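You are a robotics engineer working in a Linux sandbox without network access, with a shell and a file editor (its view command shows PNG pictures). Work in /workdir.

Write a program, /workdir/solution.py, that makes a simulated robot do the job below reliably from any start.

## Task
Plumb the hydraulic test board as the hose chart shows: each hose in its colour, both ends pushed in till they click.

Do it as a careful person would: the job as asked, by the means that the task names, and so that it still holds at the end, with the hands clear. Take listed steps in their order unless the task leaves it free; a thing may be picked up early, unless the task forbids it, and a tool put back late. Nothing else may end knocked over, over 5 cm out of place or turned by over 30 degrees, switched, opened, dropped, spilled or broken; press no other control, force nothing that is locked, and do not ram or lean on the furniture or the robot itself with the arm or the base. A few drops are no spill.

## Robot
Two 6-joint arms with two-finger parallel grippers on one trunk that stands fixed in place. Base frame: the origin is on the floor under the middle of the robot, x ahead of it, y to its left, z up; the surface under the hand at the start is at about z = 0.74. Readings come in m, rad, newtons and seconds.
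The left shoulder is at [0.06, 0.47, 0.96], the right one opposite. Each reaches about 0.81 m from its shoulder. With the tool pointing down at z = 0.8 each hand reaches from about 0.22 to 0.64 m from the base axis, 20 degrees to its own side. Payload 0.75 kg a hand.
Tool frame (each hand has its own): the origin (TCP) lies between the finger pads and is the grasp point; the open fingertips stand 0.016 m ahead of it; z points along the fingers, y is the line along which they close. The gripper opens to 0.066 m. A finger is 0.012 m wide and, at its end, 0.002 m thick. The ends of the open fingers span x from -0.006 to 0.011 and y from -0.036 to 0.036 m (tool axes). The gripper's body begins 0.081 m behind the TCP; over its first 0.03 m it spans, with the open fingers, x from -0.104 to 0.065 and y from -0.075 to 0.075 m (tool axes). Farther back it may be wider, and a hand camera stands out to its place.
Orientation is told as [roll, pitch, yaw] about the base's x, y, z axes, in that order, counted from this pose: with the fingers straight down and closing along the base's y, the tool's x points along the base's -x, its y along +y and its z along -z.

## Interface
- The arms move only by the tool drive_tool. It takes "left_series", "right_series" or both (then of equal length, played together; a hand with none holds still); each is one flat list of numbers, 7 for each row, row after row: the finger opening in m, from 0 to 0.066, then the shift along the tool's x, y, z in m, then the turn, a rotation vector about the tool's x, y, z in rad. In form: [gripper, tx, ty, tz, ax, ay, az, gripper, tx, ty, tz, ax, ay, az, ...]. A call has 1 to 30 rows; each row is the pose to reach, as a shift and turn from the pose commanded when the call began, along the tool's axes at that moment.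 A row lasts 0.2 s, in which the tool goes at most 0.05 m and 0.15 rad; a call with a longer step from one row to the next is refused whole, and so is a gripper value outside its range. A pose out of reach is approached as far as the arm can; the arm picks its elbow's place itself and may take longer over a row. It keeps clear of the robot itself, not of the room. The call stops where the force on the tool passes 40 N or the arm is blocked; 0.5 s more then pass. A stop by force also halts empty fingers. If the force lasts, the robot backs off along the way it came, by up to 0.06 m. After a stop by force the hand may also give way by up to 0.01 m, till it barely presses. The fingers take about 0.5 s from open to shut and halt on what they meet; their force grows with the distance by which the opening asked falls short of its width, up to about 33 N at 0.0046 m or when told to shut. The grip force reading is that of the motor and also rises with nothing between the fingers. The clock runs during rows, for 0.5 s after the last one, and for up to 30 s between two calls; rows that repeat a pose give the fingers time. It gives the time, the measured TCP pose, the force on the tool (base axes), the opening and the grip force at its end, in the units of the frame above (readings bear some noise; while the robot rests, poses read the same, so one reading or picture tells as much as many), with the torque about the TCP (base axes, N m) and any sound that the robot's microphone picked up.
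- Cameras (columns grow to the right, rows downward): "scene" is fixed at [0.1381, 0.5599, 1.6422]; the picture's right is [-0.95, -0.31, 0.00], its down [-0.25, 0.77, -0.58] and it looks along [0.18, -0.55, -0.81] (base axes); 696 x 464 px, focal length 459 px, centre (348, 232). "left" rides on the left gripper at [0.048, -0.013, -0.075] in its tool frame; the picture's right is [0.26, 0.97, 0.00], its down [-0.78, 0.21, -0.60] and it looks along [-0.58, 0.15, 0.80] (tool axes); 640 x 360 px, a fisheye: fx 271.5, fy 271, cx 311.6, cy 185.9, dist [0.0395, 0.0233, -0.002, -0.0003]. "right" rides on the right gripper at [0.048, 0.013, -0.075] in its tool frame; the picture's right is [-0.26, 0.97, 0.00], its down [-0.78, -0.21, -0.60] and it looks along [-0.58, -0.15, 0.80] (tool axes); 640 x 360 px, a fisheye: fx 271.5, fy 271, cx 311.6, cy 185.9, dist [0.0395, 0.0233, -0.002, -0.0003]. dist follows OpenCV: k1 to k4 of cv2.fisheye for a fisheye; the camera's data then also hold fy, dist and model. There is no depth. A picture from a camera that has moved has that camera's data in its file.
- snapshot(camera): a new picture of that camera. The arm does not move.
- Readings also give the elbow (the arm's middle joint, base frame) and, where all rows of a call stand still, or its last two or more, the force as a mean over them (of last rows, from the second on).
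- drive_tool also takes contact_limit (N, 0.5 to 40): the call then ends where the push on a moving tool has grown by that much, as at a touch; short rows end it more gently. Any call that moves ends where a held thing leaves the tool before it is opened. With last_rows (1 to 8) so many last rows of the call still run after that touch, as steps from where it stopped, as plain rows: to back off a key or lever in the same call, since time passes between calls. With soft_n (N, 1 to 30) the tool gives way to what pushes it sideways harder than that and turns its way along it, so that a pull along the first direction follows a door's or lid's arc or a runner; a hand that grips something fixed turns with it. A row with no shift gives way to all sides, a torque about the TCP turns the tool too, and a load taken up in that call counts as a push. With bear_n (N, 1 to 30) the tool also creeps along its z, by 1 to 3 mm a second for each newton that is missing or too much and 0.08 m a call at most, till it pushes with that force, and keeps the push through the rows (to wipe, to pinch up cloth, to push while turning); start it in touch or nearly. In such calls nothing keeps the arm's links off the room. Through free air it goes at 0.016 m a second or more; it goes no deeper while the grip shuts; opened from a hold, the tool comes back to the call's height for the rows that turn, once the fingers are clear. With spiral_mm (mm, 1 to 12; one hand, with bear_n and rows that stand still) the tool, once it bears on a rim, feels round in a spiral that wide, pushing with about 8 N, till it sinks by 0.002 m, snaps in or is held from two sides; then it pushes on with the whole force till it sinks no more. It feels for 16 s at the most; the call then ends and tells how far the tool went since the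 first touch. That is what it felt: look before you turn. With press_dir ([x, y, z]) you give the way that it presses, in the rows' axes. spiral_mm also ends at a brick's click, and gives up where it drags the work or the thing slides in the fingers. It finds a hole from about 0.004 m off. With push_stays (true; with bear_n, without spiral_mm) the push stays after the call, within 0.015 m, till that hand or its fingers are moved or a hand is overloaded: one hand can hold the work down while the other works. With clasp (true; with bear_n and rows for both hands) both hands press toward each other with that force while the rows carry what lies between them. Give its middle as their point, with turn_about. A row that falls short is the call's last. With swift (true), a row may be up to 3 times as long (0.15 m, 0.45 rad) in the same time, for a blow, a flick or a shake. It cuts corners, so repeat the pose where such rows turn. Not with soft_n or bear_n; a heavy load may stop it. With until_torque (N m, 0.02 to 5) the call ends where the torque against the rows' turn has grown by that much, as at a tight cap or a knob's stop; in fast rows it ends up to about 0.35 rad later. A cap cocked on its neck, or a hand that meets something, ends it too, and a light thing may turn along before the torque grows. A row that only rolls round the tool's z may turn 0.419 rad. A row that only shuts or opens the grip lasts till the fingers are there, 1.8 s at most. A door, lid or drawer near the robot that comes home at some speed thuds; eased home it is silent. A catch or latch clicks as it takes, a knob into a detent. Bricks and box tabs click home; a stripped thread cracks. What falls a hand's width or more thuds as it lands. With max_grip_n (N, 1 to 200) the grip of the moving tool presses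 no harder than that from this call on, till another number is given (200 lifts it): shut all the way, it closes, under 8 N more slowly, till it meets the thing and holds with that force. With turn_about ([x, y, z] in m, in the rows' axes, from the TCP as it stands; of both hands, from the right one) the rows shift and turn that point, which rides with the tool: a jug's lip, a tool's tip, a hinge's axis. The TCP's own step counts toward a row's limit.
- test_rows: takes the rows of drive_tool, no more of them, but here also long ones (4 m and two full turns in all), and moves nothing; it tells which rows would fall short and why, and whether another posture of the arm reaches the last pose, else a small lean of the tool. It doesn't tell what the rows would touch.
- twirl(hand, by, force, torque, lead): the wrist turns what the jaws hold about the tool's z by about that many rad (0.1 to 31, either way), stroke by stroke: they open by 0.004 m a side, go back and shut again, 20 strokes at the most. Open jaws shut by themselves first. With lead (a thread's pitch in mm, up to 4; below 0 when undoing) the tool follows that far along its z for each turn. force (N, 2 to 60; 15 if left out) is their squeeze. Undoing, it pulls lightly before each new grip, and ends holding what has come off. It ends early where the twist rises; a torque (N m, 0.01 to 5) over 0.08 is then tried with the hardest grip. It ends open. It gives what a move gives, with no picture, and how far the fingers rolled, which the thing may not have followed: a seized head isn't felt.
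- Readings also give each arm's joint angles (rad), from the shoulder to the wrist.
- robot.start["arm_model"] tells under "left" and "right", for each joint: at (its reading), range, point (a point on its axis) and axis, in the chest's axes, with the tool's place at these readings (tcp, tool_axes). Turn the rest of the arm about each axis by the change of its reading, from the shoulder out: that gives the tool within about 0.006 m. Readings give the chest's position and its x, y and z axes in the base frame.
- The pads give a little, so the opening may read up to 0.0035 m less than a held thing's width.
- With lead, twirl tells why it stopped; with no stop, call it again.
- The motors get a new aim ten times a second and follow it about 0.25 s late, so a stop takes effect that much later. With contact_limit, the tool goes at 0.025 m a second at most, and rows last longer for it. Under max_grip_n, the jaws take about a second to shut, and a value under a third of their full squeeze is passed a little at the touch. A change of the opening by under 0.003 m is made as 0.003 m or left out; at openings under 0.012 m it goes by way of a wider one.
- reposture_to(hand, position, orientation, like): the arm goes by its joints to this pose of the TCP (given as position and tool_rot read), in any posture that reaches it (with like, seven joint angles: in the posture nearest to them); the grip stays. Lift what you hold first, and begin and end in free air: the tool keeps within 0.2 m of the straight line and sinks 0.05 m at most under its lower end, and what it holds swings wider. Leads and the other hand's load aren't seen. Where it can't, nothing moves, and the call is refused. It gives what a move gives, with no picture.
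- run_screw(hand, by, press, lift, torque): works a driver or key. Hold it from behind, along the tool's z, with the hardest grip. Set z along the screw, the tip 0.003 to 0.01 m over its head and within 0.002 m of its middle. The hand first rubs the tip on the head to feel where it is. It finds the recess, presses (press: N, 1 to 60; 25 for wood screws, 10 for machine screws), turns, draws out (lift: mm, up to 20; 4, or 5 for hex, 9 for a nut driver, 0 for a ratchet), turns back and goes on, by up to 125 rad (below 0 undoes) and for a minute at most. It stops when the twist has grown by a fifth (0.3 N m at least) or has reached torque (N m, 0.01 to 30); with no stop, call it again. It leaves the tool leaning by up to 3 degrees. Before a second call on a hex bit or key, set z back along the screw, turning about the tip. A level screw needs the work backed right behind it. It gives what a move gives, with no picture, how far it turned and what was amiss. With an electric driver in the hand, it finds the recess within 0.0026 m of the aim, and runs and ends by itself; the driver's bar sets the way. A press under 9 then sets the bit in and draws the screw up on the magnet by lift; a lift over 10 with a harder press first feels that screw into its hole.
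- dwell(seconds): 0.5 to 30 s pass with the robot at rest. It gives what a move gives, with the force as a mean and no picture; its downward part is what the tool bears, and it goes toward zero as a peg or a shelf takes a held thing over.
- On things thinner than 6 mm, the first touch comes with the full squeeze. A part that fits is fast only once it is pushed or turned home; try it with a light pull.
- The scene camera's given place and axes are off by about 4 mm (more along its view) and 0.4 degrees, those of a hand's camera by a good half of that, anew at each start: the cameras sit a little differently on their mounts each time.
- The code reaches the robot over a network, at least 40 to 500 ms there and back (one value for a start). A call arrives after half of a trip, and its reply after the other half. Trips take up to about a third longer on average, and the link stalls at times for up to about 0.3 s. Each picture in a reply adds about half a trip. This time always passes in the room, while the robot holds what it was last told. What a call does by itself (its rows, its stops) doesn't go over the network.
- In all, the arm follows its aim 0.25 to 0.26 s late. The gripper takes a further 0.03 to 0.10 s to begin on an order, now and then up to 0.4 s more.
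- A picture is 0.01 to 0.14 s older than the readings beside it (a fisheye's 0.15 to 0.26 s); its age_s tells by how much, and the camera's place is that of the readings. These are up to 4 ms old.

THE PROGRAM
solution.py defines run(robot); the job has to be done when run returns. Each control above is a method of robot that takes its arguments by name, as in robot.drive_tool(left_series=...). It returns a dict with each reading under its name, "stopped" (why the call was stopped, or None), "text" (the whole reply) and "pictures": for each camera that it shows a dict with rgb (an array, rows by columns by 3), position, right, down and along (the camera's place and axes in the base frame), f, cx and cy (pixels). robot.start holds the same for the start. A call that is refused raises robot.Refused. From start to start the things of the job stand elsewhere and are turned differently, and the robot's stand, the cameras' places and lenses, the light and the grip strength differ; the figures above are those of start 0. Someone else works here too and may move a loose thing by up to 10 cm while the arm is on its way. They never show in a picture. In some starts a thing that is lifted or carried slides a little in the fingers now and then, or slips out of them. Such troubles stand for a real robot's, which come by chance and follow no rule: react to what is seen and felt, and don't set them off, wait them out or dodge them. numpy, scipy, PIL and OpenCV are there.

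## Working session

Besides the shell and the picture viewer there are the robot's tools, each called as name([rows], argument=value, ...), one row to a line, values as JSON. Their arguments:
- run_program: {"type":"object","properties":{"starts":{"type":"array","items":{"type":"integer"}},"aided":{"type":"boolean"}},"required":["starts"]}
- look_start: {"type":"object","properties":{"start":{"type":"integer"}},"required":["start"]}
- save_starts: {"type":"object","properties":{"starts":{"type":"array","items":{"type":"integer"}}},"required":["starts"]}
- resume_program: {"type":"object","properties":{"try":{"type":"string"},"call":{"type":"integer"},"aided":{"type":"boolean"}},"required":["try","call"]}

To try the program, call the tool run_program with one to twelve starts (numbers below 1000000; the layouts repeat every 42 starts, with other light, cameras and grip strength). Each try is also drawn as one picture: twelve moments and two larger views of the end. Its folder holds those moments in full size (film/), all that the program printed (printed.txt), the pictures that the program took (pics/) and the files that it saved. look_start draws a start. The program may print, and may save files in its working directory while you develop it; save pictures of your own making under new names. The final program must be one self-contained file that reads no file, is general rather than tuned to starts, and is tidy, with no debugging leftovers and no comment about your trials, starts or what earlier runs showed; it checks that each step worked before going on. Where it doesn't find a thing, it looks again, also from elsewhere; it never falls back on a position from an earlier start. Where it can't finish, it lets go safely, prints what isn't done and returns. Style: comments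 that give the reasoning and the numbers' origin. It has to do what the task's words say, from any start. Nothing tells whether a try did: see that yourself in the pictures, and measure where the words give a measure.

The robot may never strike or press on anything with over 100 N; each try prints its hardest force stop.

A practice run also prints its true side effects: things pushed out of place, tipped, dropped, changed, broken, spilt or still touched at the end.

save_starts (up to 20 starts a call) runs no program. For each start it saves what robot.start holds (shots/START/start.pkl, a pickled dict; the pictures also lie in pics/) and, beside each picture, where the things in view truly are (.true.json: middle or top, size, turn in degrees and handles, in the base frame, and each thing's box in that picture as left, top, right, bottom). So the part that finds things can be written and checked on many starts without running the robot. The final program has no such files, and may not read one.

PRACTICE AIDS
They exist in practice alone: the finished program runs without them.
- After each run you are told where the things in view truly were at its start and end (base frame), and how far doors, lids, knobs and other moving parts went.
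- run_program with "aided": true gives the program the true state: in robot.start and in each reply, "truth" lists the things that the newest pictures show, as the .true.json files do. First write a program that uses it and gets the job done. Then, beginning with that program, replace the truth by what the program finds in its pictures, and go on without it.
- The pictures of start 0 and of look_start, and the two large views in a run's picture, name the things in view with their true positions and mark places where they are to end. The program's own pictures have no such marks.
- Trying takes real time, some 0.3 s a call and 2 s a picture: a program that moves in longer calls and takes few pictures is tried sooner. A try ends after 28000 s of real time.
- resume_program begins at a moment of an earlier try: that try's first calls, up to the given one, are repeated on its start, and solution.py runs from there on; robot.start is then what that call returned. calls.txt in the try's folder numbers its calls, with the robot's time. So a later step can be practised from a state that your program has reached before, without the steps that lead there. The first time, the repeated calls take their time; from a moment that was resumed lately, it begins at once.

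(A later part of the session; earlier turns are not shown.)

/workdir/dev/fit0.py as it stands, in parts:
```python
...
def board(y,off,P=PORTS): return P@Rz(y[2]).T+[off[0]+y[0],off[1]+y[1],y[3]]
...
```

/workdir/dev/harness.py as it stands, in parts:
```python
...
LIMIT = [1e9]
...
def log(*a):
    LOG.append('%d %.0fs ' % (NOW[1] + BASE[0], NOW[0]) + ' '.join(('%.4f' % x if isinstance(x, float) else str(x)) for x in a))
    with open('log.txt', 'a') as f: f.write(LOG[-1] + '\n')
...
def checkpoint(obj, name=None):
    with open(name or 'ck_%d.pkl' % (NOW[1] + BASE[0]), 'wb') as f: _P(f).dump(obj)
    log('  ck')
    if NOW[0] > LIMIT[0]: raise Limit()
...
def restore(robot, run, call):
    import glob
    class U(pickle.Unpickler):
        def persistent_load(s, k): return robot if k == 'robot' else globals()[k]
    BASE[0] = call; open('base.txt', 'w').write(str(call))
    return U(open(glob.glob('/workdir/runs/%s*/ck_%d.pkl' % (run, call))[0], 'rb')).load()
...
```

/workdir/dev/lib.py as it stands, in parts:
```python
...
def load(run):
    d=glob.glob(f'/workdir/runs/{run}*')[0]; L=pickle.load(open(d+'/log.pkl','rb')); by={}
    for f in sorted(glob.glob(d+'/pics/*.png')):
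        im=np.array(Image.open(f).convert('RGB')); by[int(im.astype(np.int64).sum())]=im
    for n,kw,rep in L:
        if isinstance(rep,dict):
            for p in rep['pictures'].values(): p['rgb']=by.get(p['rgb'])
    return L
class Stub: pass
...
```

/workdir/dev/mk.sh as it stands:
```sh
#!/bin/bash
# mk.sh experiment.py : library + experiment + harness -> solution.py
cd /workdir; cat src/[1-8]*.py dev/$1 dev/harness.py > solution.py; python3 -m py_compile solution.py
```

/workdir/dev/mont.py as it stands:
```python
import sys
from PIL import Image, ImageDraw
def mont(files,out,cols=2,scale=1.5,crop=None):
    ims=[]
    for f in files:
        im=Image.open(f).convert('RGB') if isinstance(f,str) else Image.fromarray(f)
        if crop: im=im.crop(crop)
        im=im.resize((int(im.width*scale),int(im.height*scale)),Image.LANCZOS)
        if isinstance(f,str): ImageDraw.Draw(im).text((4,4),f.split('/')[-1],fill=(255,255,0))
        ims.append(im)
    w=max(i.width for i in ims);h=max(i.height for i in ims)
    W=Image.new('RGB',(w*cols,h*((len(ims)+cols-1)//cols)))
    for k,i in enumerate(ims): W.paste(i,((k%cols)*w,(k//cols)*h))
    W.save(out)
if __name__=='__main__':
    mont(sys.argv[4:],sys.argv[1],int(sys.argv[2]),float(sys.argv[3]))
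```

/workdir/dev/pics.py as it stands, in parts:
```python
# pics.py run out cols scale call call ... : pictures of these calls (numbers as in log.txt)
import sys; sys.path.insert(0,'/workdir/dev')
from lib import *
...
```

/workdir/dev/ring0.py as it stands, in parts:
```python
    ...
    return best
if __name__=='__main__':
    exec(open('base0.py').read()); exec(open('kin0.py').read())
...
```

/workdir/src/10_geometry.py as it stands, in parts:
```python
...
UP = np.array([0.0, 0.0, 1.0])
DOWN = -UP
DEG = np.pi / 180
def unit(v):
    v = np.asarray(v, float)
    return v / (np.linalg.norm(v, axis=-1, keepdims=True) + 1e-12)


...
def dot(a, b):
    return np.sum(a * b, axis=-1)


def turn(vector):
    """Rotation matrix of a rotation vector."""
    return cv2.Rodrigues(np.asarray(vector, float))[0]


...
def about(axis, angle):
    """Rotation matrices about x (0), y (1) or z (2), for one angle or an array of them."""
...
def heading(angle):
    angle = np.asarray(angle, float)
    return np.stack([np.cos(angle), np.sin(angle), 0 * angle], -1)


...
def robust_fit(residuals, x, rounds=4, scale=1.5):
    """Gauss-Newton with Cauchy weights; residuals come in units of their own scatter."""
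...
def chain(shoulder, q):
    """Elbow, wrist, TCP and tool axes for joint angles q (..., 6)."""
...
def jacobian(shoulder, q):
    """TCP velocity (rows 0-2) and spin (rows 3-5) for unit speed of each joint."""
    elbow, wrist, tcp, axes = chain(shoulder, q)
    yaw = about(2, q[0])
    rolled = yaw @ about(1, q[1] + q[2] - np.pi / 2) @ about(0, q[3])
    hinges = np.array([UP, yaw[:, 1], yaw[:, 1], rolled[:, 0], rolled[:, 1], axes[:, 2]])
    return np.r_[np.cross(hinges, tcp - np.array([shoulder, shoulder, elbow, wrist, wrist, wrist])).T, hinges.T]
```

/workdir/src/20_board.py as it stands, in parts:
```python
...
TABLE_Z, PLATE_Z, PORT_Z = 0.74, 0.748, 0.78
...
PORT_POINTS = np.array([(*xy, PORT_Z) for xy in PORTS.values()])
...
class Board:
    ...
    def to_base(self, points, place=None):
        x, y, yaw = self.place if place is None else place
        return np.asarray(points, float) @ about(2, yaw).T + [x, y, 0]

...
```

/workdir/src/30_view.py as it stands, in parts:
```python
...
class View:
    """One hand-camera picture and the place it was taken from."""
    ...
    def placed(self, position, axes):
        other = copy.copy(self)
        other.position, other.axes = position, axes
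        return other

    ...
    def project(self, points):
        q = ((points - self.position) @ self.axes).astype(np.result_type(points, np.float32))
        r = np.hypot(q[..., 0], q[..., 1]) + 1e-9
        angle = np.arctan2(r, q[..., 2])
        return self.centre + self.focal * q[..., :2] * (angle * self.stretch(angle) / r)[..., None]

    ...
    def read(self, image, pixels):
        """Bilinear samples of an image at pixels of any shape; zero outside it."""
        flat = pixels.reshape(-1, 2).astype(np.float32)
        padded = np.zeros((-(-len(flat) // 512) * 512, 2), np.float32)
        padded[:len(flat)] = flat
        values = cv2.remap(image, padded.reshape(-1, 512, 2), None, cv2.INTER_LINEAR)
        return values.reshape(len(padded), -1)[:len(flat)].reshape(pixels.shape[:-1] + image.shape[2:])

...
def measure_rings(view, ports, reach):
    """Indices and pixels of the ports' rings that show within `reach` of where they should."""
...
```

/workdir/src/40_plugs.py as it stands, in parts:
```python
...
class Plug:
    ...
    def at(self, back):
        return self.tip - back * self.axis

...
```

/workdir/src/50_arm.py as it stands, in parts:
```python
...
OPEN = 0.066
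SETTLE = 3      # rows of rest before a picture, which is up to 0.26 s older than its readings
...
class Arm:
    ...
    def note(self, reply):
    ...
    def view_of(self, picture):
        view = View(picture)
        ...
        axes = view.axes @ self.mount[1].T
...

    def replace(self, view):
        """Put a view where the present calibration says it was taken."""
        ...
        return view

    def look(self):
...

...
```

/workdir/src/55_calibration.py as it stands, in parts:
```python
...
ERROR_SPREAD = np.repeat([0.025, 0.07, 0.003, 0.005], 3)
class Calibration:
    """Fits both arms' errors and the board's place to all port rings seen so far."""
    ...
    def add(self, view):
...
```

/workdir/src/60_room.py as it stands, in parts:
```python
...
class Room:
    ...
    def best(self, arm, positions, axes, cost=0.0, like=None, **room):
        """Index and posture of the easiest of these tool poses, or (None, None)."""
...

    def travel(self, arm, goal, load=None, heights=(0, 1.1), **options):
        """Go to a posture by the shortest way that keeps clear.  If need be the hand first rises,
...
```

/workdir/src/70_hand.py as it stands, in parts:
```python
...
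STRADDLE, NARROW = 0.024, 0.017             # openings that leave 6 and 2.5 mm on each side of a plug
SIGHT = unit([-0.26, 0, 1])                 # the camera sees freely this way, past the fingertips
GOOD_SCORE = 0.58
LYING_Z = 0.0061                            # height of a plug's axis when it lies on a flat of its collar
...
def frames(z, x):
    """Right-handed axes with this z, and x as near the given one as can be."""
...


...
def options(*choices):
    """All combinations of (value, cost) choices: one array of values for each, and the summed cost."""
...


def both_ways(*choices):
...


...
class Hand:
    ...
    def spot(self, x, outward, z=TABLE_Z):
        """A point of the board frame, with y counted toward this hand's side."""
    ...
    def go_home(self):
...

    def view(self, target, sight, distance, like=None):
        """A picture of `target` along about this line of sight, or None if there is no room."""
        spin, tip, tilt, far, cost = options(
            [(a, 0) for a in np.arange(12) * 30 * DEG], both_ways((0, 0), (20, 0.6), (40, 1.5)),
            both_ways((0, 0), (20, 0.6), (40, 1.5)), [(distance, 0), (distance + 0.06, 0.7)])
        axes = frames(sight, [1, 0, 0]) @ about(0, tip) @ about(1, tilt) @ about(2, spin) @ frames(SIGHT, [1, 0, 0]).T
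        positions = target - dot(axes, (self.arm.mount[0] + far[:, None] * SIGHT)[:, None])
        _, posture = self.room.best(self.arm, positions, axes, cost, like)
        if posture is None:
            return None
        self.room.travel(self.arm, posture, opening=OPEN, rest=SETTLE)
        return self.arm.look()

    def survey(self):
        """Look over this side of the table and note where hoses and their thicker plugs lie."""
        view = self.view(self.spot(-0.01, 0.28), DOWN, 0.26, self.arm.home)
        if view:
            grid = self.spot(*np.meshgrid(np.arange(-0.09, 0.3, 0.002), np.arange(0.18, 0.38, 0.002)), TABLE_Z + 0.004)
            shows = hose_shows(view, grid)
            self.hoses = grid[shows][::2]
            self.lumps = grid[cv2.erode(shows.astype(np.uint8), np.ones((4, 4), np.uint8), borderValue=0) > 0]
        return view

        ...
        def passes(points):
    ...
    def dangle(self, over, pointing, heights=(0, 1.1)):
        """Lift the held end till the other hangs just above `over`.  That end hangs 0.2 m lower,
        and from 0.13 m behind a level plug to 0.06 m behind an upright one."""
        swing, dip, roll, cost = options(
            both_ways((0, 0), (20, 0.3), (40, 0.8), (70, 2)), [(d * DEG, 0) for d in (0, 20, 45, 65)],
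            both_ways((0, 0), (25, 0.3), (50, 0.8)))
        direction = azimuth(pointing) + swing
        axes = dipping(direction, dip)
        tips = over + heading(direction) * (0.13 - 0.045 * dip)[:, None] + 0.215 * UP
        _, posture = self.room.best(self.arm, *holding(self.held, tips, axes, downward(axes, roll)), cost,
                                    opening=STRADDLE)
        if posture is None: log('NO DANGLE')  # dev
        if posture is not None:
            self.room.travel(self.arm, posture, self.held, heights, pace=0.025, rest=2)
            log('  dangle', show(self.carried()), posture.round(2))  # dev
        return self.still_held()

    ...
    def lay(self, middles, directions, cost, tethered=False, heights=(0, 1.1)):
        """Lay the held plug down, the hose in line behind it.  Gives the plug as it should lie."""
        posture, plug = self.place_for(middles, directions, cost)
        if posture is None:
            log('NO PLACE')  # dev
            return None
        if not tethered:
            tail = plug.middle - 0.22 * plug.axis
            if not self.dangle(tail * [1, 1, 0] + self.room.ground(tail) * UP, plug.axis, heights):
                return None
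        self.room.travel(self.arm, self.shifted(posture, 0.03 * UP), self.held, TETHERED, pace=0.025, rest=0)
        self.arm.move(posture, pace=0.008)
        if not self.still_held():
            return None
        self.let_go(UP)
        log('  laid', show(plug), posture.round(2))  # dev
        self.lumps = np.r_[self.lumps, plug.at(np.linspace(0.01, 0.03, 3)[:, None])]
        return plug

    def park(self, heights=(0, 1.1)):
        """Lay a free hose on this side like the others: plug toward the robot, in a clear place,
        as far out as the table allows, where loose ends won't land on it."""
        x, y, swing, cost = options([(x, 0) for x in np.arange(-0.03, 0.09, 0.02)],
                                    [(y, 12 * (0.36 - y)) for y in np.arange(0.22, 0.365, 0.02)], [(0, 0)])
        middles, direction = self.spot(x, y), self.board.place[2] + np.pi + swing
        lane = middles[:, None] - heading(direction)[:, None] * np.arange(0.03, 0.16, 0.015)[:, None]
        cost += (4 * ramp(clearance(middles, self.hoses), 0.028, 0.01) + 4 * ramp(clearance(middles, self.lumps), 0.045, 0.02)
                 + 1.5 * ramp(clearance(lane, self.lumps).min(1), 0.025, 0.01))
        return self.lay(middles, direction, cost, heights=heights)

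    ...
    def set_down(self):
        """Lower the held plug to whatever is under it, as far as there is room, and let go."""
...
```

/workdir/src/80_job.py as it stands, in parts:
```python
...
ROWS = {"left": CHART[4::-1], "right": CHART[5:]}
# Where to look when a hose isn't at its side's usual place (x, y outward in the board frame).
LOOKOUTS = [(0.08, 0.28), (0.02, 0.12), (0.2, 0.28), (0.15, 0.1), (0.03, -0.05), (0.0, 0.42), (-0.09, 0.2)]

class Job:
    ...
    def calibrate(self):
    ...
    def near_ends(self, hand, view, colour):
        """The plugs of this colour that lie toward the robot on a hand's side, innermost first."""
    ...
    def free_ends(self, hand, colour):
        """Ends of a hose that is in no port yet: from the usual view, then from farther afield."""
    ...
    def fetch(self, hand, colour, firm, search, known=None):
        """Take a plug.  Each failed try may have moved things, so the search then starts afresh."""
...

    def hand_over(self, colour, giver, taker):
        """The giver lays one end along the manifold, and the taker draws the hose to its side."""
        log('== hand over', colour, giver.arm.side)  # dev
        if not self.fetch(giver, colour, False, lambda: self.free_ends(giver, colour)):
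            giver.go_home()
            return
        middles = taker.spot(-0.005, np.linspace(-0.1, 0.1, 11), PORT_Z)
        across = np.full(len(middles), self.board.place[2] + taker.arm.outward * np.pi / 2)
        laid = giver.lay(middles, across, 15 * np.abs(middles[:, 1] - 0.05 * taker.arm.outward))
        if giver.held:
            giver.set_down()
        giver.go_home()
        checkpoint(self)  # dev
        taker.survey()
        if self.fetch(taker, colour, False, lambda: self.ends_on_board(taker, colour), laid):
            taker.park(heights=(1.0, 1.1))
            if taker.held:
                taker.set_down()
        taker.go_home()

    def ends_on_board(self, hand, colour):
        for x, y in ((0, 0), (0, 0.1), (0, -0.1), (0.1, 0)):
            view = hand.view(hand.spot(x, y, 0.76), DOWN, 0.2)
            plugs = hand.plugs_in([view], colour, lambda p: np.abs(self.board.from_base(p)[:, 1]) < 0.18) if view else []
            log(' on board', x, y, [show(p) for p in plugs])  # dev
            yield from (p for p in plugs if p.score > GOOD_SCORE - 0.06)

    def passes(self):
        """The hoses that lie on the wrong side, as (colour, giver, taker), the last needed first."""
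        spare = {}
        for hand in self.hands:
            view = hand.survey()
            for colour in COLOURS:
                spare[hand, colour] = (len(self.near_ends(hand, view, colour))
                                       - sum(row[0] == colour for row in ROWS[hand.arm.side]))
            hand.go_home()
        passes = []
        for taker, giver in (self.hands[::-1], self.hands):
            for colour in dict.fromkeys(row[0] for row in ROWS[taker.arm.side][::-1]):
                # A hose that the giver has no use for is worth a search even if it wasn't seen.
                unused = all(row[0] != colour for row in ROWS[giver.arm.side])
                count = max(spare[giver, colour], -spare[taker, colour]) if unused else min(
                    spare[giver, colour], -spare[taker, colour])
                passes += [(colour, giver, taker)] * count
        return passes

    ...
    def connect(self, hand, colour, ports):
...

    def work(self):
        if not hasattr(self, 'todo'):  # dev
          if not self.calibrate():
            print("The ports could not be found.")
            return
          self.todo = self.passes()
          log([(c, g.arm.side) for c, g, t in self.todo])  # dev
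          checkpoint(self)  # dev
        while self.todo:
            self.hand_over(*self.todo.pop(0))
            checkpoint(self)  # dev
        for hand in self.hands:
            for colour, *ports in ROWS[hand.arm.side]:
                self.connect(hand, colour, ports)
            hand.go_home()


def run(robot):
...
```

View /workdir/v/a.png

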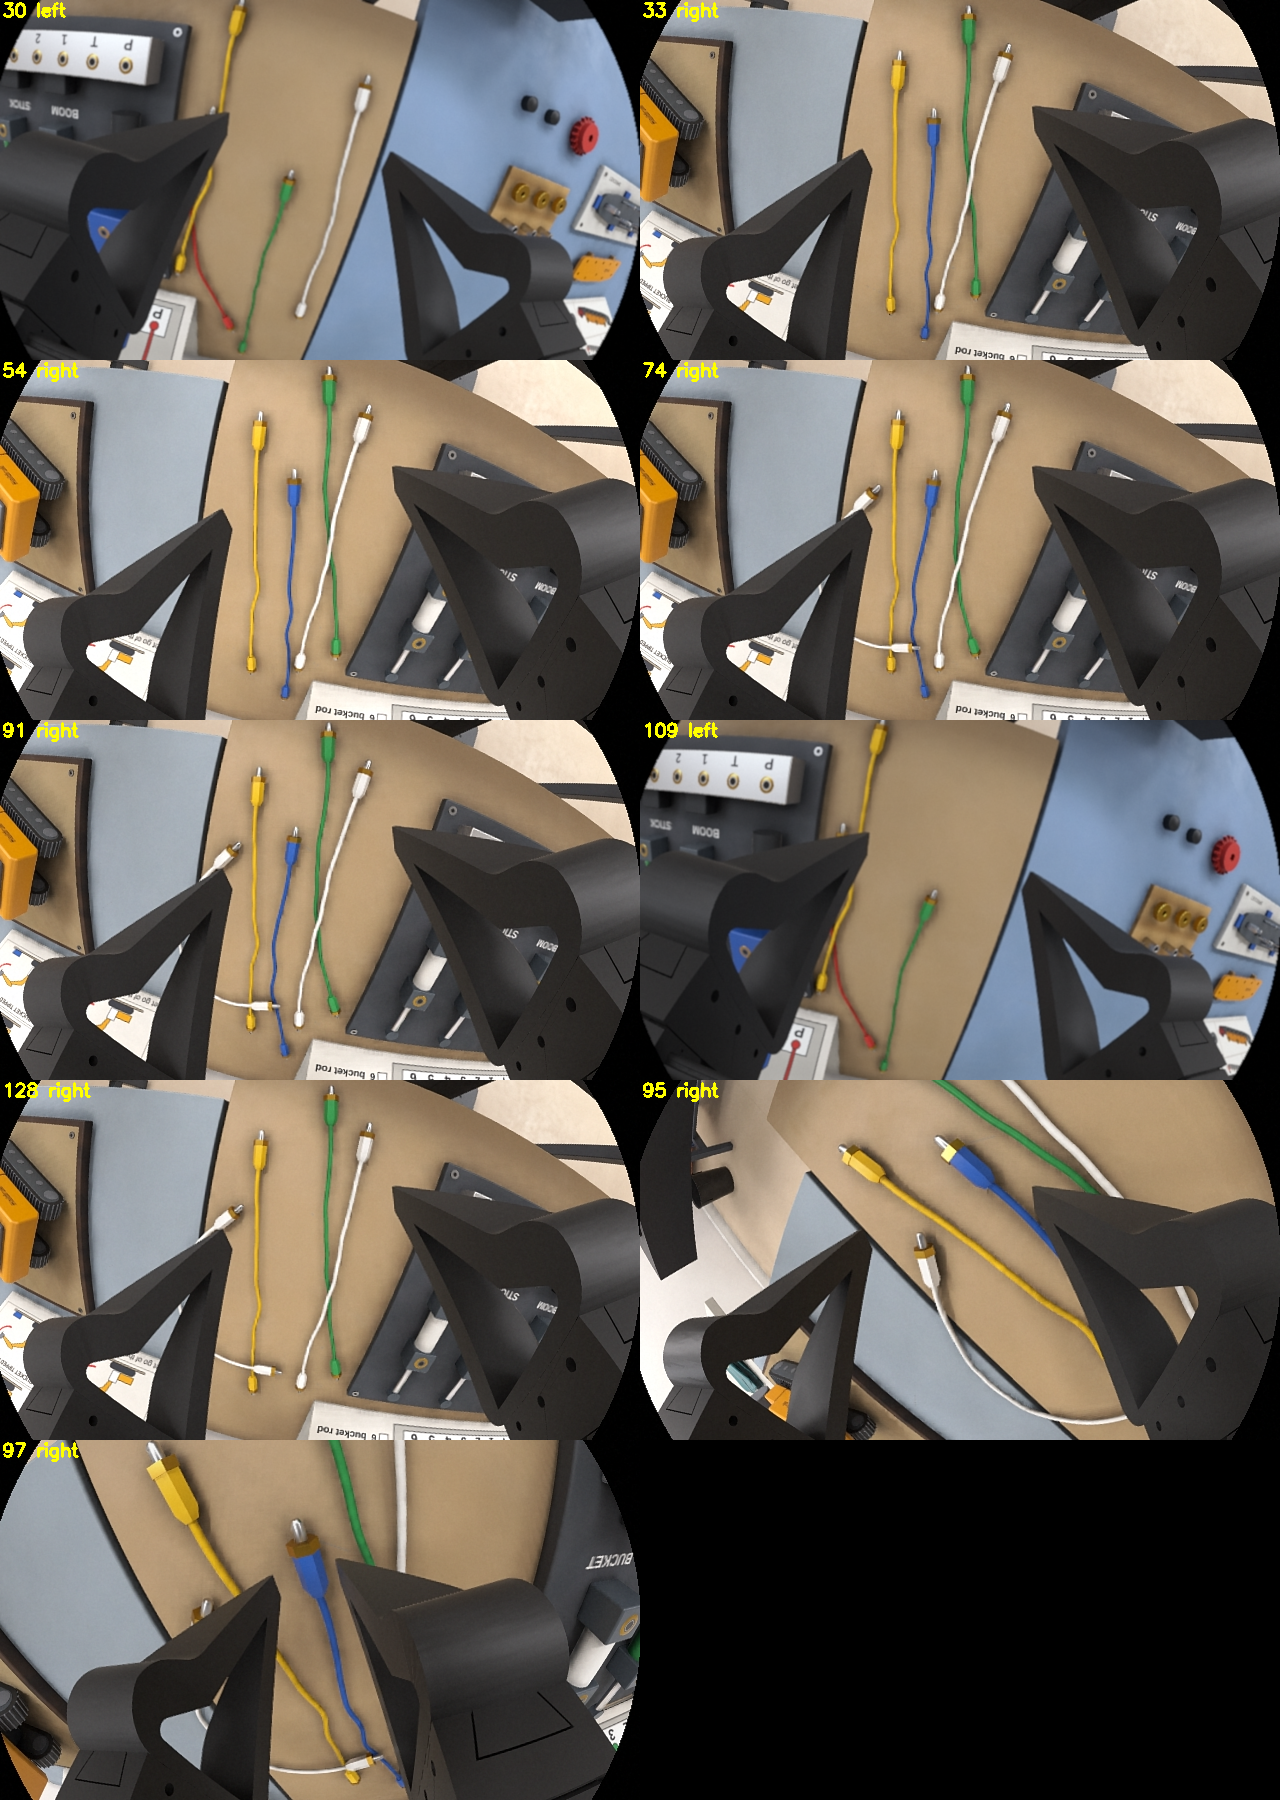

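```bash
cd /workdir; cat > dev/c1.py <<'EOF'
# collect ring sightings from runs -> v/sight_<run>.pkl
import sys; sys.path.insert(0,'/workdir/dev')
from lib import *
def collect(run):
    d=glob.glob(f'/workdir/runs/{run}*')[0]; L=load(run); r=Stub(); r.start=L[0][2]
    arms=[Arm(r,'left'),Arm(r,'right')]; b=Board(); c=Calibration(arms,b); out=[]
    for k,(n,kw,rep) in enumerate(L):
        if not isinstance(rep,dict): continue
        for a in arms:
            if 'left_position' in rep: a.note(rep)
        for a in arms:
            if a.side in rep['pictures'] and rep['pictures'][a.side]['rgb'] is not None:
                v=a.view_of(rep['pictures'][a.side]); ports=b.to_base(PORT_POINTS)
                if k<29:
                    if c.add(v): out.append((k,a.side,*c.sightings[-1]))
                else:
                    i,px=measure_rings(v,ports,0.006)
                    if len(i)>=3:
                        kept=copy.copy(v); kept.rgb=kept.free=kept.maps=None; out.append((k,a.side,kept,i,px))
    res=[dict(k=k,side=s,q=v.angles,focal=v.focal,centre=v.centre,lens=v.lens,i=i,px=px,w=v.opening) for k,s,v,i,px in out]
    pickle.dump(dict(s=res,mount={a.side:a.mount for a in arms},x=np.r_[arms[0].errors,arms[1].errors,b.place]),open('/workdir/v/sight_%s.pkl'%run,'wb'))
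    print(run,len(res),[ (r['k'],len(r['i'])) for r in res])
for run in sys.argv[1:]: collect(run)
EOF
python3 dev/c1.py 029_start0 029_start4
cat > dev/c2.py <<'EOF'
import sys; sys.path.insert(0,'/workdir/dev')
from lib import *
SH={'left':np.array([0.06,0.47,0.96]),'right':np.array([0.06,-0.47,0.96])}
def torque(sh,q):
    elbow,wrist,tcp,axes=chain(sh,q); J=jacobian(sh,q); hinge=J[3:].T; at=np.array([sh,sh,elbow,wrist,wrist,wrist]); t=np.zeros(6)
    for m,p,n in ((1.2,(sh+elbow)/2,2),(1.0,(elbow+wrist)/2,3),(1.2,wrist+axes@[-0.01,0,0.07],6)):
        t[:n]+=dot(np.cross(p-at[:n],m*9.81*DOWN),hinge[:n])
    return t
def mk(s):
    v=View.__new__(View); v.focal,v.centre,v.lens=s['focal'],s['centre'],s['lens']; return v
def study(run,feat,scale,show=False,upto=1e9):
    D=pickle.load(open('/workdir/v/sight_%s.pkl'%run,'rb')); S=D['s']; b=Board()
    for s in S: s['F']=feat(s['q'],torque(SH[s['side']],s['q'])); s['v']=mk(s)
    nf=len(scale)
    def miss(x,S):
        ports=b.to_base(PORT_POINTS,x[24:27]); out=[]
        for s in S:
            j=int(s['side']=='right'); e=x[12*j:12*j+12]; f=x[27+nf*j:27+nf*j+nf]
            _,_,tcp,axes=chain(SH[s['side']],s['q']+e[:6]+s['F']@f); m=D['mount'][s['side']]
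            out.append(s['v'].placed(tcp+axes@(m[0]+e[6:9]),axes@turn(e[9:])@m[1]).project(ports[s['i']])-s['px'])
        return out
    T=[s for s in S if s['k']<upto]
    def res(x): return np.r_[np.concatenate(miss(x,T)).ravel()/0.3,x[:24]/np.tile(ERROR_SPREAD,2),x[27:]/np.tile(scale,2)]
    x=robust_fit(res,np.r_[D['x'],np.zeros(2*nf)],rounds=4,scale=2.5); M=miss(x,S)
    print(run,'rms %.3f med %.3f'%(np.sqrt((np.concatenate(M)**2).mean()),np.median(np.abs(np.concatenate(M)))),'board',x[24:27],(x[27:].reshape(2,-1)*1000).round(1).tolist())
    if show: print('  ',[(s['k'],s['side'][0],round(float(np.sqrt((m**2).mean())),2)) for s,m in zip(S,M)]); print('  ',(x[:24].reshape(2,12)*np.repeat([57.3,57.3,1000,57.3],3)).round(1))
    return x
models={'none':(lambda q,t:np.zeros((6,0)),[]),
 'flex':(lambda q,t:np.diag(t)[:,1:5],[0.003,0.003,0.01,0.01]),
 'lash':(lambda q,t:np.diag(np.tanh(t/0.05))[:,3:],[0.01]*3),
 'gear':(lambda q,t:np.diag(q),[0.01]*6),
 'sin':(lambda q,t:np.c_[np.diag(np.sin(q)),np.diag(np.cos(q))],[0.01]*12),
 'sin2':(lambda q,t:np.c_[np.diag(np.sin(2*q)),np.diag(np.cos(2*q))],[0.005]*12)}
if __name__=='__main__':
  for name,(f,sc) in models.items():
    print(name)
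    for run in sys.argv[1:]: study(run,f,np.array(sc),name=='none')
EOF
python3 dev/c2.py 029_start0 029_start4
```

```text
029_start0 21 [(0, 6), (0, 6), (4, 10), (6, 10), (8, 9), (10, 8), (12, 8), (14, 7), (17, 11), (19, 10), (21, 9), (23, 8), (25, 10), (27, 8), (57, 7), (60, 9), (62, 3), (64, 3), (94, 5), (99, 3), (101, 3)]
029_start4 27 [(4, 11), (6, 9), (8, 9), (10, 8), (12, 9), (14, 7), (17, 11), (19, 9), (21, 8), (23, 8), (25, 10), (27, 8), (30, 3), (36, 3), (57, 6), (60, 7), (62, 8), (64, 8), (76, 3), (78, 6), (82, 6), (84, 8), (109, 3), (111, 6), (114, 4), (116, 5), (118, 5)]
none
029_start0 rms 0.686 med 0.377 board [0.2958 0.0153 0.0019] [[], []]
   [(0, 'l', 0.32), (0, 'r', 0.65), (4, 'l', 0.96), (6, 'l', 0.76), (8, 'l', 0.83), (10, 'l', 0.64), (12, 'l', 0.56), (14, 'l', 1.23), (17, 'r', 0.4), (19, 'r', 0.51), (21, 'r', 0.3), (23, 'r', 0.48), (25, 'r', 0.56), (27, 'r', 0.34), (57, 'r', 0.99), (60, 'r', 0.35), (62, 'r', 0.51), (64, 'r', 0.62), (94, 'l', 0.46), (99, 'l', 1.02), (101, 'l', 1.45)]
   [[-2.1  0.3 -0.1  5.8 -0.1 -0.2 -0.6  1.6  1.3 -0.5 -0.  -0. ]
 [ 0.8  0.7 -1.2 -1.5  2.2  4.5  2.5  1.   0.  -0.1 -0.1  0. ]]
029_start4 rms 0.583 med 0.297 board [0.3454 0.0668 0.0046] [[], []]
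   [(4, 'l', 0.23), (6, 'l', 0.32), (8, 'l', 0.33), (10, 'l', 0.55), (12, 'l', 0.47), (14, 'l', 0.3), (17, 'r', 0.48), (19, 'r', 0.69), (21, 'r', 0.34), (23, 'r', 0.84), (25, 'r', 0.53), (27, 'r', 0.56), (30, 'l', 0.29), (36, 'l', 0.38), (57, 'r', 0.84), (60, 'r', 1.04), (62, 'r', 0.81), (64, 'r', 0.99), (76, 'r', 0.45), (78, 'r', 0.57), (82, 'r', 0.36), (84, 'r', 0.55), (109, 'l', 0.16), (111, 'l', 0.38), (114, 'l', 0.47), (116, 'l', 0.57), (118, 'l', 0.74)]
   [[-0.7 -0.1  0.1  2.8  1.8  3.9  3.9  0.8 -4.7 -0.  -0.2  0. ]
 [ 0.1 -0.2 -0.5  0.6  1.5  2.8 -0.6  0.5  0.4 -0.2 -0.1  0. ]]
flex
029_start0 rms 0.491 med 0.258 board [ 0.2979  0.0169 -0.0008] [[-1.3, 2.9, -1.0, 4.7], [-1.7, -0.9, -3.0, 10.6]]
029_start4 rms 0.517 med 0.216 board [0.346  0.0662 0.0039] [[-0.9, 0.5, -7.3, -0.8], [-1.2, 1.2, 5.9, 6.9]]
lash
029_start0 rms 0.585 med 0.312 board [0.2962 0.0159 0.0005] [[-1.0, 0.7, -0.8], [0.2, 1.7, 5.6]]
029_start4 rms 0.564 med 0.263 board [0.3457 0.0667 0.004 ] [[-0.8, -0.0, 3.5], [0.6, 0.9, 3.1]]
gear
029_start0 rms 0.395 med 0.223 board [ 0.2994  0.0158 -0.0009] [[-10.4, -10.0, -0.8, -0.4, 0.9, 0.3], [-6.3, -7.1, 0.8, -0.4, -0.4, -0.3]]
029_start4 rms 0.516 med 0.227 board [0.3449 0.067  0.0069] [[2.6, 1.2, 4.8, -1.1, 1.0, -0.3], [1.5, -2.1, 1.6, 0.4, -2.4, -0.3]]
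sin
029_start0 rms 0.336 med 0.184 board [ 0.2991  0.0169 -0.0006] [[-2.8, -4.2, 8.9, 3.1, 2.3, 1.4, -6.8, 14.3, 0.7, -2.4, -0.3, -0.2], [19.0, -11.1, 20.3, 6.0, 1.4, 1.9, 19.4, -10.7, -4.3, 3.5, -1.8, -3.1]]
029_start4 rms 0.472 med 0.196 board [0.3452 0.0666 0.0061] [[1.9, -5.6, 3.4, 0.9, 1.5, -0.5, 0.6, -9.5, -4.8, -2.1, -2.3, -0.6], [17.5, -5.0, 18.9, -1.4, -8.9, -0.9, 14.3, 3.4, 8.0, -11.4, -2.8, 1.4]]
sin2
029_start0 rms 0.276 med 0.151 board [0.3    0.0176 0.0011] [[0.5, -2.6, 1.3, 0.7, -0.8, 2.6, -4.6, 6.0, -2.3, -0.5, 0.9, -2.8], [13.1, -5.1, -1.8, 2.8, -2.3, 3.0, 1.3, 1.1, -5.5, -3.4, -0.5, 2.2]]
029_start4 rms 0.466 med 0.205 board [0.3447 0.067  0.0066] [[2.4, -2.2, -2.7, 0.2, 1.1, -1.1, 2.0, -1.7, -0.8, -1.2, -2.6, 0.1], [6.8, -3.5, 4.8, -2.5, -1.0, 0.2, -0.8, 5.4, -2.5, -3.6, 3.0, 1.2]]
```

```bash
cd /workdir; python3 - <<'EOF'
p='src/70_hand.py'; s=open(p).read()
s=s.replace('''SIGHT = unit([-0.26, 0, 1])                 # the camera sees freely this way, past the fingertips
''','''WINDOW = np.array([0.024, 0, 0.016])        # the camera sees freely past this point by the fingertips
''')
a=s.index('    def view(self'); b=s.index('    def survey')
s=s[:a]+'''    def view(self, target, sight, distance, like=None, along=None):
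        """A picture of `target` along about this line of sight, or None if there is no room.
        The gap between the fingers can be laid `along` a direction from the target."""
        spin, tip, tilt, far, cost = options(
            [(a, 0 if along is None else 3 * abs(a)) for a in np.arange(-6, 6) * 30 * DEG],
            both_ways((0, 0), (20, 0.6), (40, 1.5)), both_ways((0, 0), (20, 0.6), (40, 1.5)),
            [(distance, 0), (distance + 0.06, 0.7)])
        camera = self.arm.mount[0]
        ray = unit(WINDOW - camera)
        axes = (frames(sight, [1, 0, 0] if along is None else -along) @ about(0, tip) @ about(1, tilt)
                @ about(2, spin) @ frames(ray, [1, 0, 0]).T)
        positions = target - dot(axes, (camera + far[:, None] * ray)[:, None])
        _, posture = self.room.best(self.arm, positions, axes, cost, like)
        if posture is None:
            return None
        self.room.travel(self.arm, posture, opening=OPEN, rest=SETTLE)
        return self.arm.look()

'''+s[b:]
s=s.replace("self.view(self.spot(-0.01, 0.28), DOWN, 0.26, self.arm.home)","self.view(self.spot(-0.015, 0.28), DOWN, 0.29, self.arm.home, heading(self.board.place[2]))")
s=s.replace('''        swing, dip, roll, cost = options(
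            both_ways((0, 0), (20, 0.3), (40, 0.8), (70, 2)), [(d * DEG, 0) for d in (0, 20, 45, 65)],
            both_ways((0, 0), (25, 0.3), (50, 0.8)))
''','''        swing, dip, roll, short, cost = options(
            both_ways((0, 0), (20, 0.3), (40, 0.8), (70, 2)), [(d * DEG, 0) for d in (0, 20, 45, 65)],
            both_ways((0, 0), (25, 0.3), (50, 0.8)), [(0, 0), (0.04, 1.5), (0.08, 3), (0.14, 5)])
''')
s=s.replace("(0.13 - 0.045 * dip)[:, None] + 0.215 * UP","(0.13 - 0.045 * dip + short)[:, None] + 0.215 * UP")
s=s.replace("tail = plug.middle - 0.22 * plug.axis","tail = plug.middle - 0.3 * plug.axis            # a little too far, so that it is drawn straight")
s=s.replace("[(x, 0) for x in np.arange(-0.03, 0.09, 0.02)]","[(x, 8 * x) for x in np.arange(-0.03, 0.09, 0.02)]")
open(p,'w').write(s)
p='src/80_job.py'; s=open(p).read()
s=s.replace("LOOKOUTS = [(0.08, 0.28), ","LOOKOUTS = [(0.06, 0.22), (0.06, 0.33), ")
s=s.replace("len(self.near_ends(hand, view, colour))","sum(p.axis[0] < 0 for p in self.near_ends(hand, view, colour))")
a=s.index('    def hand_over'); b=s.index('    def ends_on_board')
s=s[:a]+'''    def give(self, colour, giver, taker):
        """Lay one end of a hose along the manifold, where both hands reach.  Gives that plug."""
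        log('== give', colour, giver.arm.side)  # dev
        laid = None
        if self.fetch(giver, colour, False, lambda: self.free_ends(giver, colour)):
            middles = taker.spot(-0.005, np.linspace(-0.1, 0.1, 11), PORT_Z)
            across = np.full(len(middles), self.board.place[2] + taker.arm.outward * np.pi / 2)
            laid = giver.lay(middles, across, 15 * np.abs(middles[:, 1] - 0.05 * taker.arm.outward))
            if giver.held:
                giver.set_down()
        giver.go_home()
        return laid

    def receive(self, colour, taker, laid):
        """Take that end, lift the hose clear of the board and lay it with the taker's own."""
        log('== receive', colour, taker.arm.side)  # dev
        taker.survey()
        if self.fetch(taker, colour, False, lambda: self.ends_on_board(taker, colour), laid):
            taker.park(heights=(1.0, 1.1))
            if taker.held:
                taker.set_down()
        taker.go_home()

'''+s[b:]
a=s.index('    def work')
s=s[:a]+'''    def work(self):
        if not self.calibrate():
            print("The ports could not be found.")
            return
        for colour, giver, taker in self.passes():
            self.receive(colour, taker, self.give(colour, giver, taker))
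        for hand in self.hands:
            for colour, *ports in ROWS[hand.arm.side]:
                self.connect(hand, colour, ports)
            hand.go_home()


def run(robot):
    job = Job(robot)
    job.work()
    print(sorted(job.room.seated))
'''
open(p,'w').write(s)
EOF
cat > dev/go.py <<'EOF'


def run(robot):
    cfg = eval(open('/workdir/dev/cfg.txt').read())
    k = int(os.getcwd().split('start')[-1])
    LIMIT[0] = cfg.get('limit', 1e9)
    if robot.start.get('t', 1) > 0.5:
        job = restore(robot, *cfg[k]); LIMIT[0] = robot.start.get('t', 0) + cfg.get('limit', 1e9)
    else:
        job = Job(robot); job.calibrate(); job.todo = []; job.laid = None
        if not cfg.get('rows'):
            for c, g, t in job.passes(): job.todo += [('give', c, g, t), ('receive', c, t)]
        for h in job.hands:
            rows = [r for r in ROWS[h.arm.side] if not cfg.get('rows') or r[1] in cfg['rows'][k]]
            if rows: job.todo += [('connect', h, r[0], r[1:]) for r in rows] + [('home', h)]
        checkpoint(job)
    while job.todo:
        what, *a = job.todo[0]
        if what == 'give': job.laid = job.give(*a)
        if what == 'receive': job.receive(*a, job.laid)
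        if what == 'connect': job.connect(*a)
        if what == 'home': a[0].go_home()
        job.todo.pop(0)
        if what != 'connect': checkpoint(job)
    log('END', len(job.room.seated), sorted(job.room.seated)); print(len(job.room.seated), 'seated')
EOF
echo "{'limit':300,'rows':{1:'32P',2:'45',3:'32P'}}" > dev/cfg.txt; bash dev/mk.sh go.py
```

```text
(no output)
```

run_program(starts=[1,2,3], aided=true)

```text
start 1: the program ran to its end; ended at 327 s after 152 calls; force stops 1, the hardest at 40 N; side effects: none; picture: runs/030_start1/film.png
truly, at the start (base frame, m): red hose middle [0.528, 0.202, 0.743]; red hose end middle [0.382, 0.191, 0.746], turned -85.0 degrees; red hose end middle [0.673, 0.217, 0.746], turned -85.0 degrees; blue hose middle [0.58, -0.351, 0.743]; blue hose end middle [0.434, -0.337, 0.746], turned -95.0 degrees; blue hose end middle [0.726, -0.361, 0.746], turned -95.0 degrees; yellow hose middle [0.436, 0.225, 0.743]; yellow hose end middle [0.29, 0.224, 0.746], turned -90.0 degrees; yellow hose end middle [0.583, 0.222, 0.746], turned -90.0 degrees; yellow hose middle [0.492, -0.367, 0.743]; yellow hose end middle [0.346, -0.37, 0.746], turned -89.0 degrees; yellow hose end middle [0.639, -0.367, 0.746], turned -89.0 degrees; green hose middle [0.531, 0.265, 0.743]; green hose end middle [0.385, 0.253, 0.746], turned -85.0 degrees; green hose end middle [0.677, 0.279, 0.746], turned -85.0 degrees; green hose middle [0.448, -0.246, 0.743]
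truly, at the end (base frame, m): red hose middle [0.528, 0.204, 0.743]; red hose end middle [0.382, 0.191, 0.746], turned -85.0 degrees; red hose end middle [0.673, 0.217, 0.746], turned -86.0 degrees; blue hose middle [0.58, -0.351, 0.743]; blue hose end middle [0.434, -0.337, 0.746], turned -95.0 degrees; blue hose end middle [0.726, -0.361, 0.746], turned -95.0 degrees; yellow hose middle [0.437, 0.214, 0.743]; yellow hose end middle [0.292, 0.224, 0.746], turned -102.0 degrees; yellow hose end middle [0.582, 0.222, 0.746], turned -84.0 degrees; yellow hose middle [0.492, -0.367, 0.743]; yellow hose end middle [0.346, -0.37, 0.746], turned -89.0 degrees; yellow hose end middle [0.639, -0.367, 0.746], turned -89.0 degrees; green hose middle [0.371, 0.041, 0.81]; green hose end middle [0.35, -0.055, 0.789], turned -58.0 degrees; green hose end middle [0.345, 0.156, 0.75], turned 38.0 degrees; green hose middle [0.448, -0.246, 0.743]

start 2: the program ran to its end; ended at 298 s after 131 calls; force stops 0; side effects: none; picture: runs/030_start2/film.png
truly, at the start (base frame, m): red hose middle [0.492, 0.198, 0.743]; red hose end middle [0.346, 0.195, 0.746], turned -88.0 degrees; red hose end middle [0.638, 0.204, 0.746], turned -88.0 degrees; blue hose middle [0.512, -0.333, 0.744]; blue hose end middle [0.367, -0.314, 0.746], turned -95.0 degrees; blue hose end middle [0.657, -0.345, 0.746], turned -94.0 degrees; yellow hose middle [0.413, 0.21, 0.743]; yellow hose end middle [0.266, 0.207, 0.746], turned -90.0 degrees; yellow hose end middle [0.559, 0.21, 0.746], turned -90.0 degrees; yellow hose middle [0.471, -0.321, 0.743]; yellow hose end middle [0.332, -0.366, 0.746], turned -74.0 degrees; yellow hose end middle [0.611, -0.279, 0.746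], turned -73.0 degrees; green hose middle [0.474, 0.256, 0.743]; green hose end middle [0.328, 0.264, 0.746], turned -93.0 degrees; green hose end middle [0.62, 0.25, 0.746], turned -93.0 degrees; green hose middle [0.404, -0.248, 0.743]
truly, at the end (base frame, m): red hose middle [0.492, 0.198, 0.743]; red hose end middle [0.346, 0.195, 0.746], turned -88.0 degrees; red hose end middle [0.638, 0.204, 0.746], turned -88.0 degrees; blue hose middle [0.512, -0.334, 0.744]; blue hose end middle [0.367, -0.315, 0.746], turned -98.0 degrees; blue hose end middle [0.657, -0.345, 0.746], turned -94.0 degrees; yellow hose middle [0.413, 0.21, 0.743]; yellow hose end middle [0.266, 0.207, 0.746], turned -90.0 degrees; yellow hose end middle [0.559, 0.21, 0.746], turned -90.0 degrees; yellow hose middle [0.471, -0.321, 0.743]; yellow hose end middle [0.332, -0.366, 0.746], turned -74.0 degrees; yellow hose end middle [0.611, -0.279, 0.746], turned -73.0 degrees; green hose middle [0.474, 0.256, 0.743]; green hose end middle [0.328, 0.264, 0.746], turned -93.0 degrees; green hose end middle [0.62, 0.25, 0.746], turned -93.0 degrees; green hose middle [0.38, -0.07, 0.852]
4 seated

start 3: the program ran to its end; ended at 385 s after 199 calls; force stops 0; side effects: none; picture: runs/030_start3/film.png
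truly, at the start (base frame, m): red hose middle [0.46, 0.173, 0.743]; red hose end middle [0.314, 0.174, 0.746], turned -90.0 degrees; red hose end middle [0.606, 0.174, 0.746], turned -90.0 degrees; blue hose middle [0.561, -0.299, 0.743]; blue hose end middle [0.415, -0.315, 0.746], turned -83.0 degrees; blue hose end middle [0.706, -0.28, 0.746], turned -84.0 degrees; yellow hose middle [0.456, 0.218, 0.743]; yellow hose end middle [0.311, 0.209, 0.746], turned -87.0 degrees; yellow hose end middle [0.603, 0.224, 0.746], turned -87.0 degrees; yellow hose middle [0.504, -0.382, 0.743]; yellow hose end middle [0.357, -0.385, 0.746], turned -89.0 degrees; yellow hose end middle [0.65, -0.381, 0.746], turned -89.0 degrees; green hose middle [0.446, 0.253, 0.743]; green hose end middle [0.299, 0.246, 0.746], turned -87.0 degrees; green hose end middle [0.592, 0.262, 0.746], turned -87.0 degrees; green hose middle [0.46, -0.247, 0.743]
truly, at the end (base frame, m): red hose middle [0.46, 0.159, 0.743]; red hose end middle [0.316, 0.172, 0.746], turned -108.0 degrees; red hose end middle [0.604, 0.174, 0.746], turned -83.0 degrees; blue hose middle [0.561, -0.299, 0.743]; blue hose end middle [0.415, -0.315, 0.746], turned -83.0 degrees; blue hose end middle [0.706, -0.28, 0.746], turned -84.0 degrees; yellow hose middle [0.341, 0.232, 0.755]; yellow hose end middle [0.351, 0.168, 0.75], turned -21.0 degrees; yellow hose end middle [0.439, 0.303, 0.746], turned 85.0 degrees; yellow hose middle [0.504, -0.382, 0.743]; yellow hose end middle [0.357, -0.385, 0.746], turned -89.0 degrees; yellow hose end middle [0.65, -0.381, 0.746], turned -89.0 degrees; green hose middle [0.405, -0.077, 0.863]; green hose end middle [0.35, -0.055, 0.789], turned -86.0 degrees; green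 hose end middle [0.435, -0.081, 0.789], turned 56.0 degrees; green hose middle [0.46, -0.247, 0.743]
```

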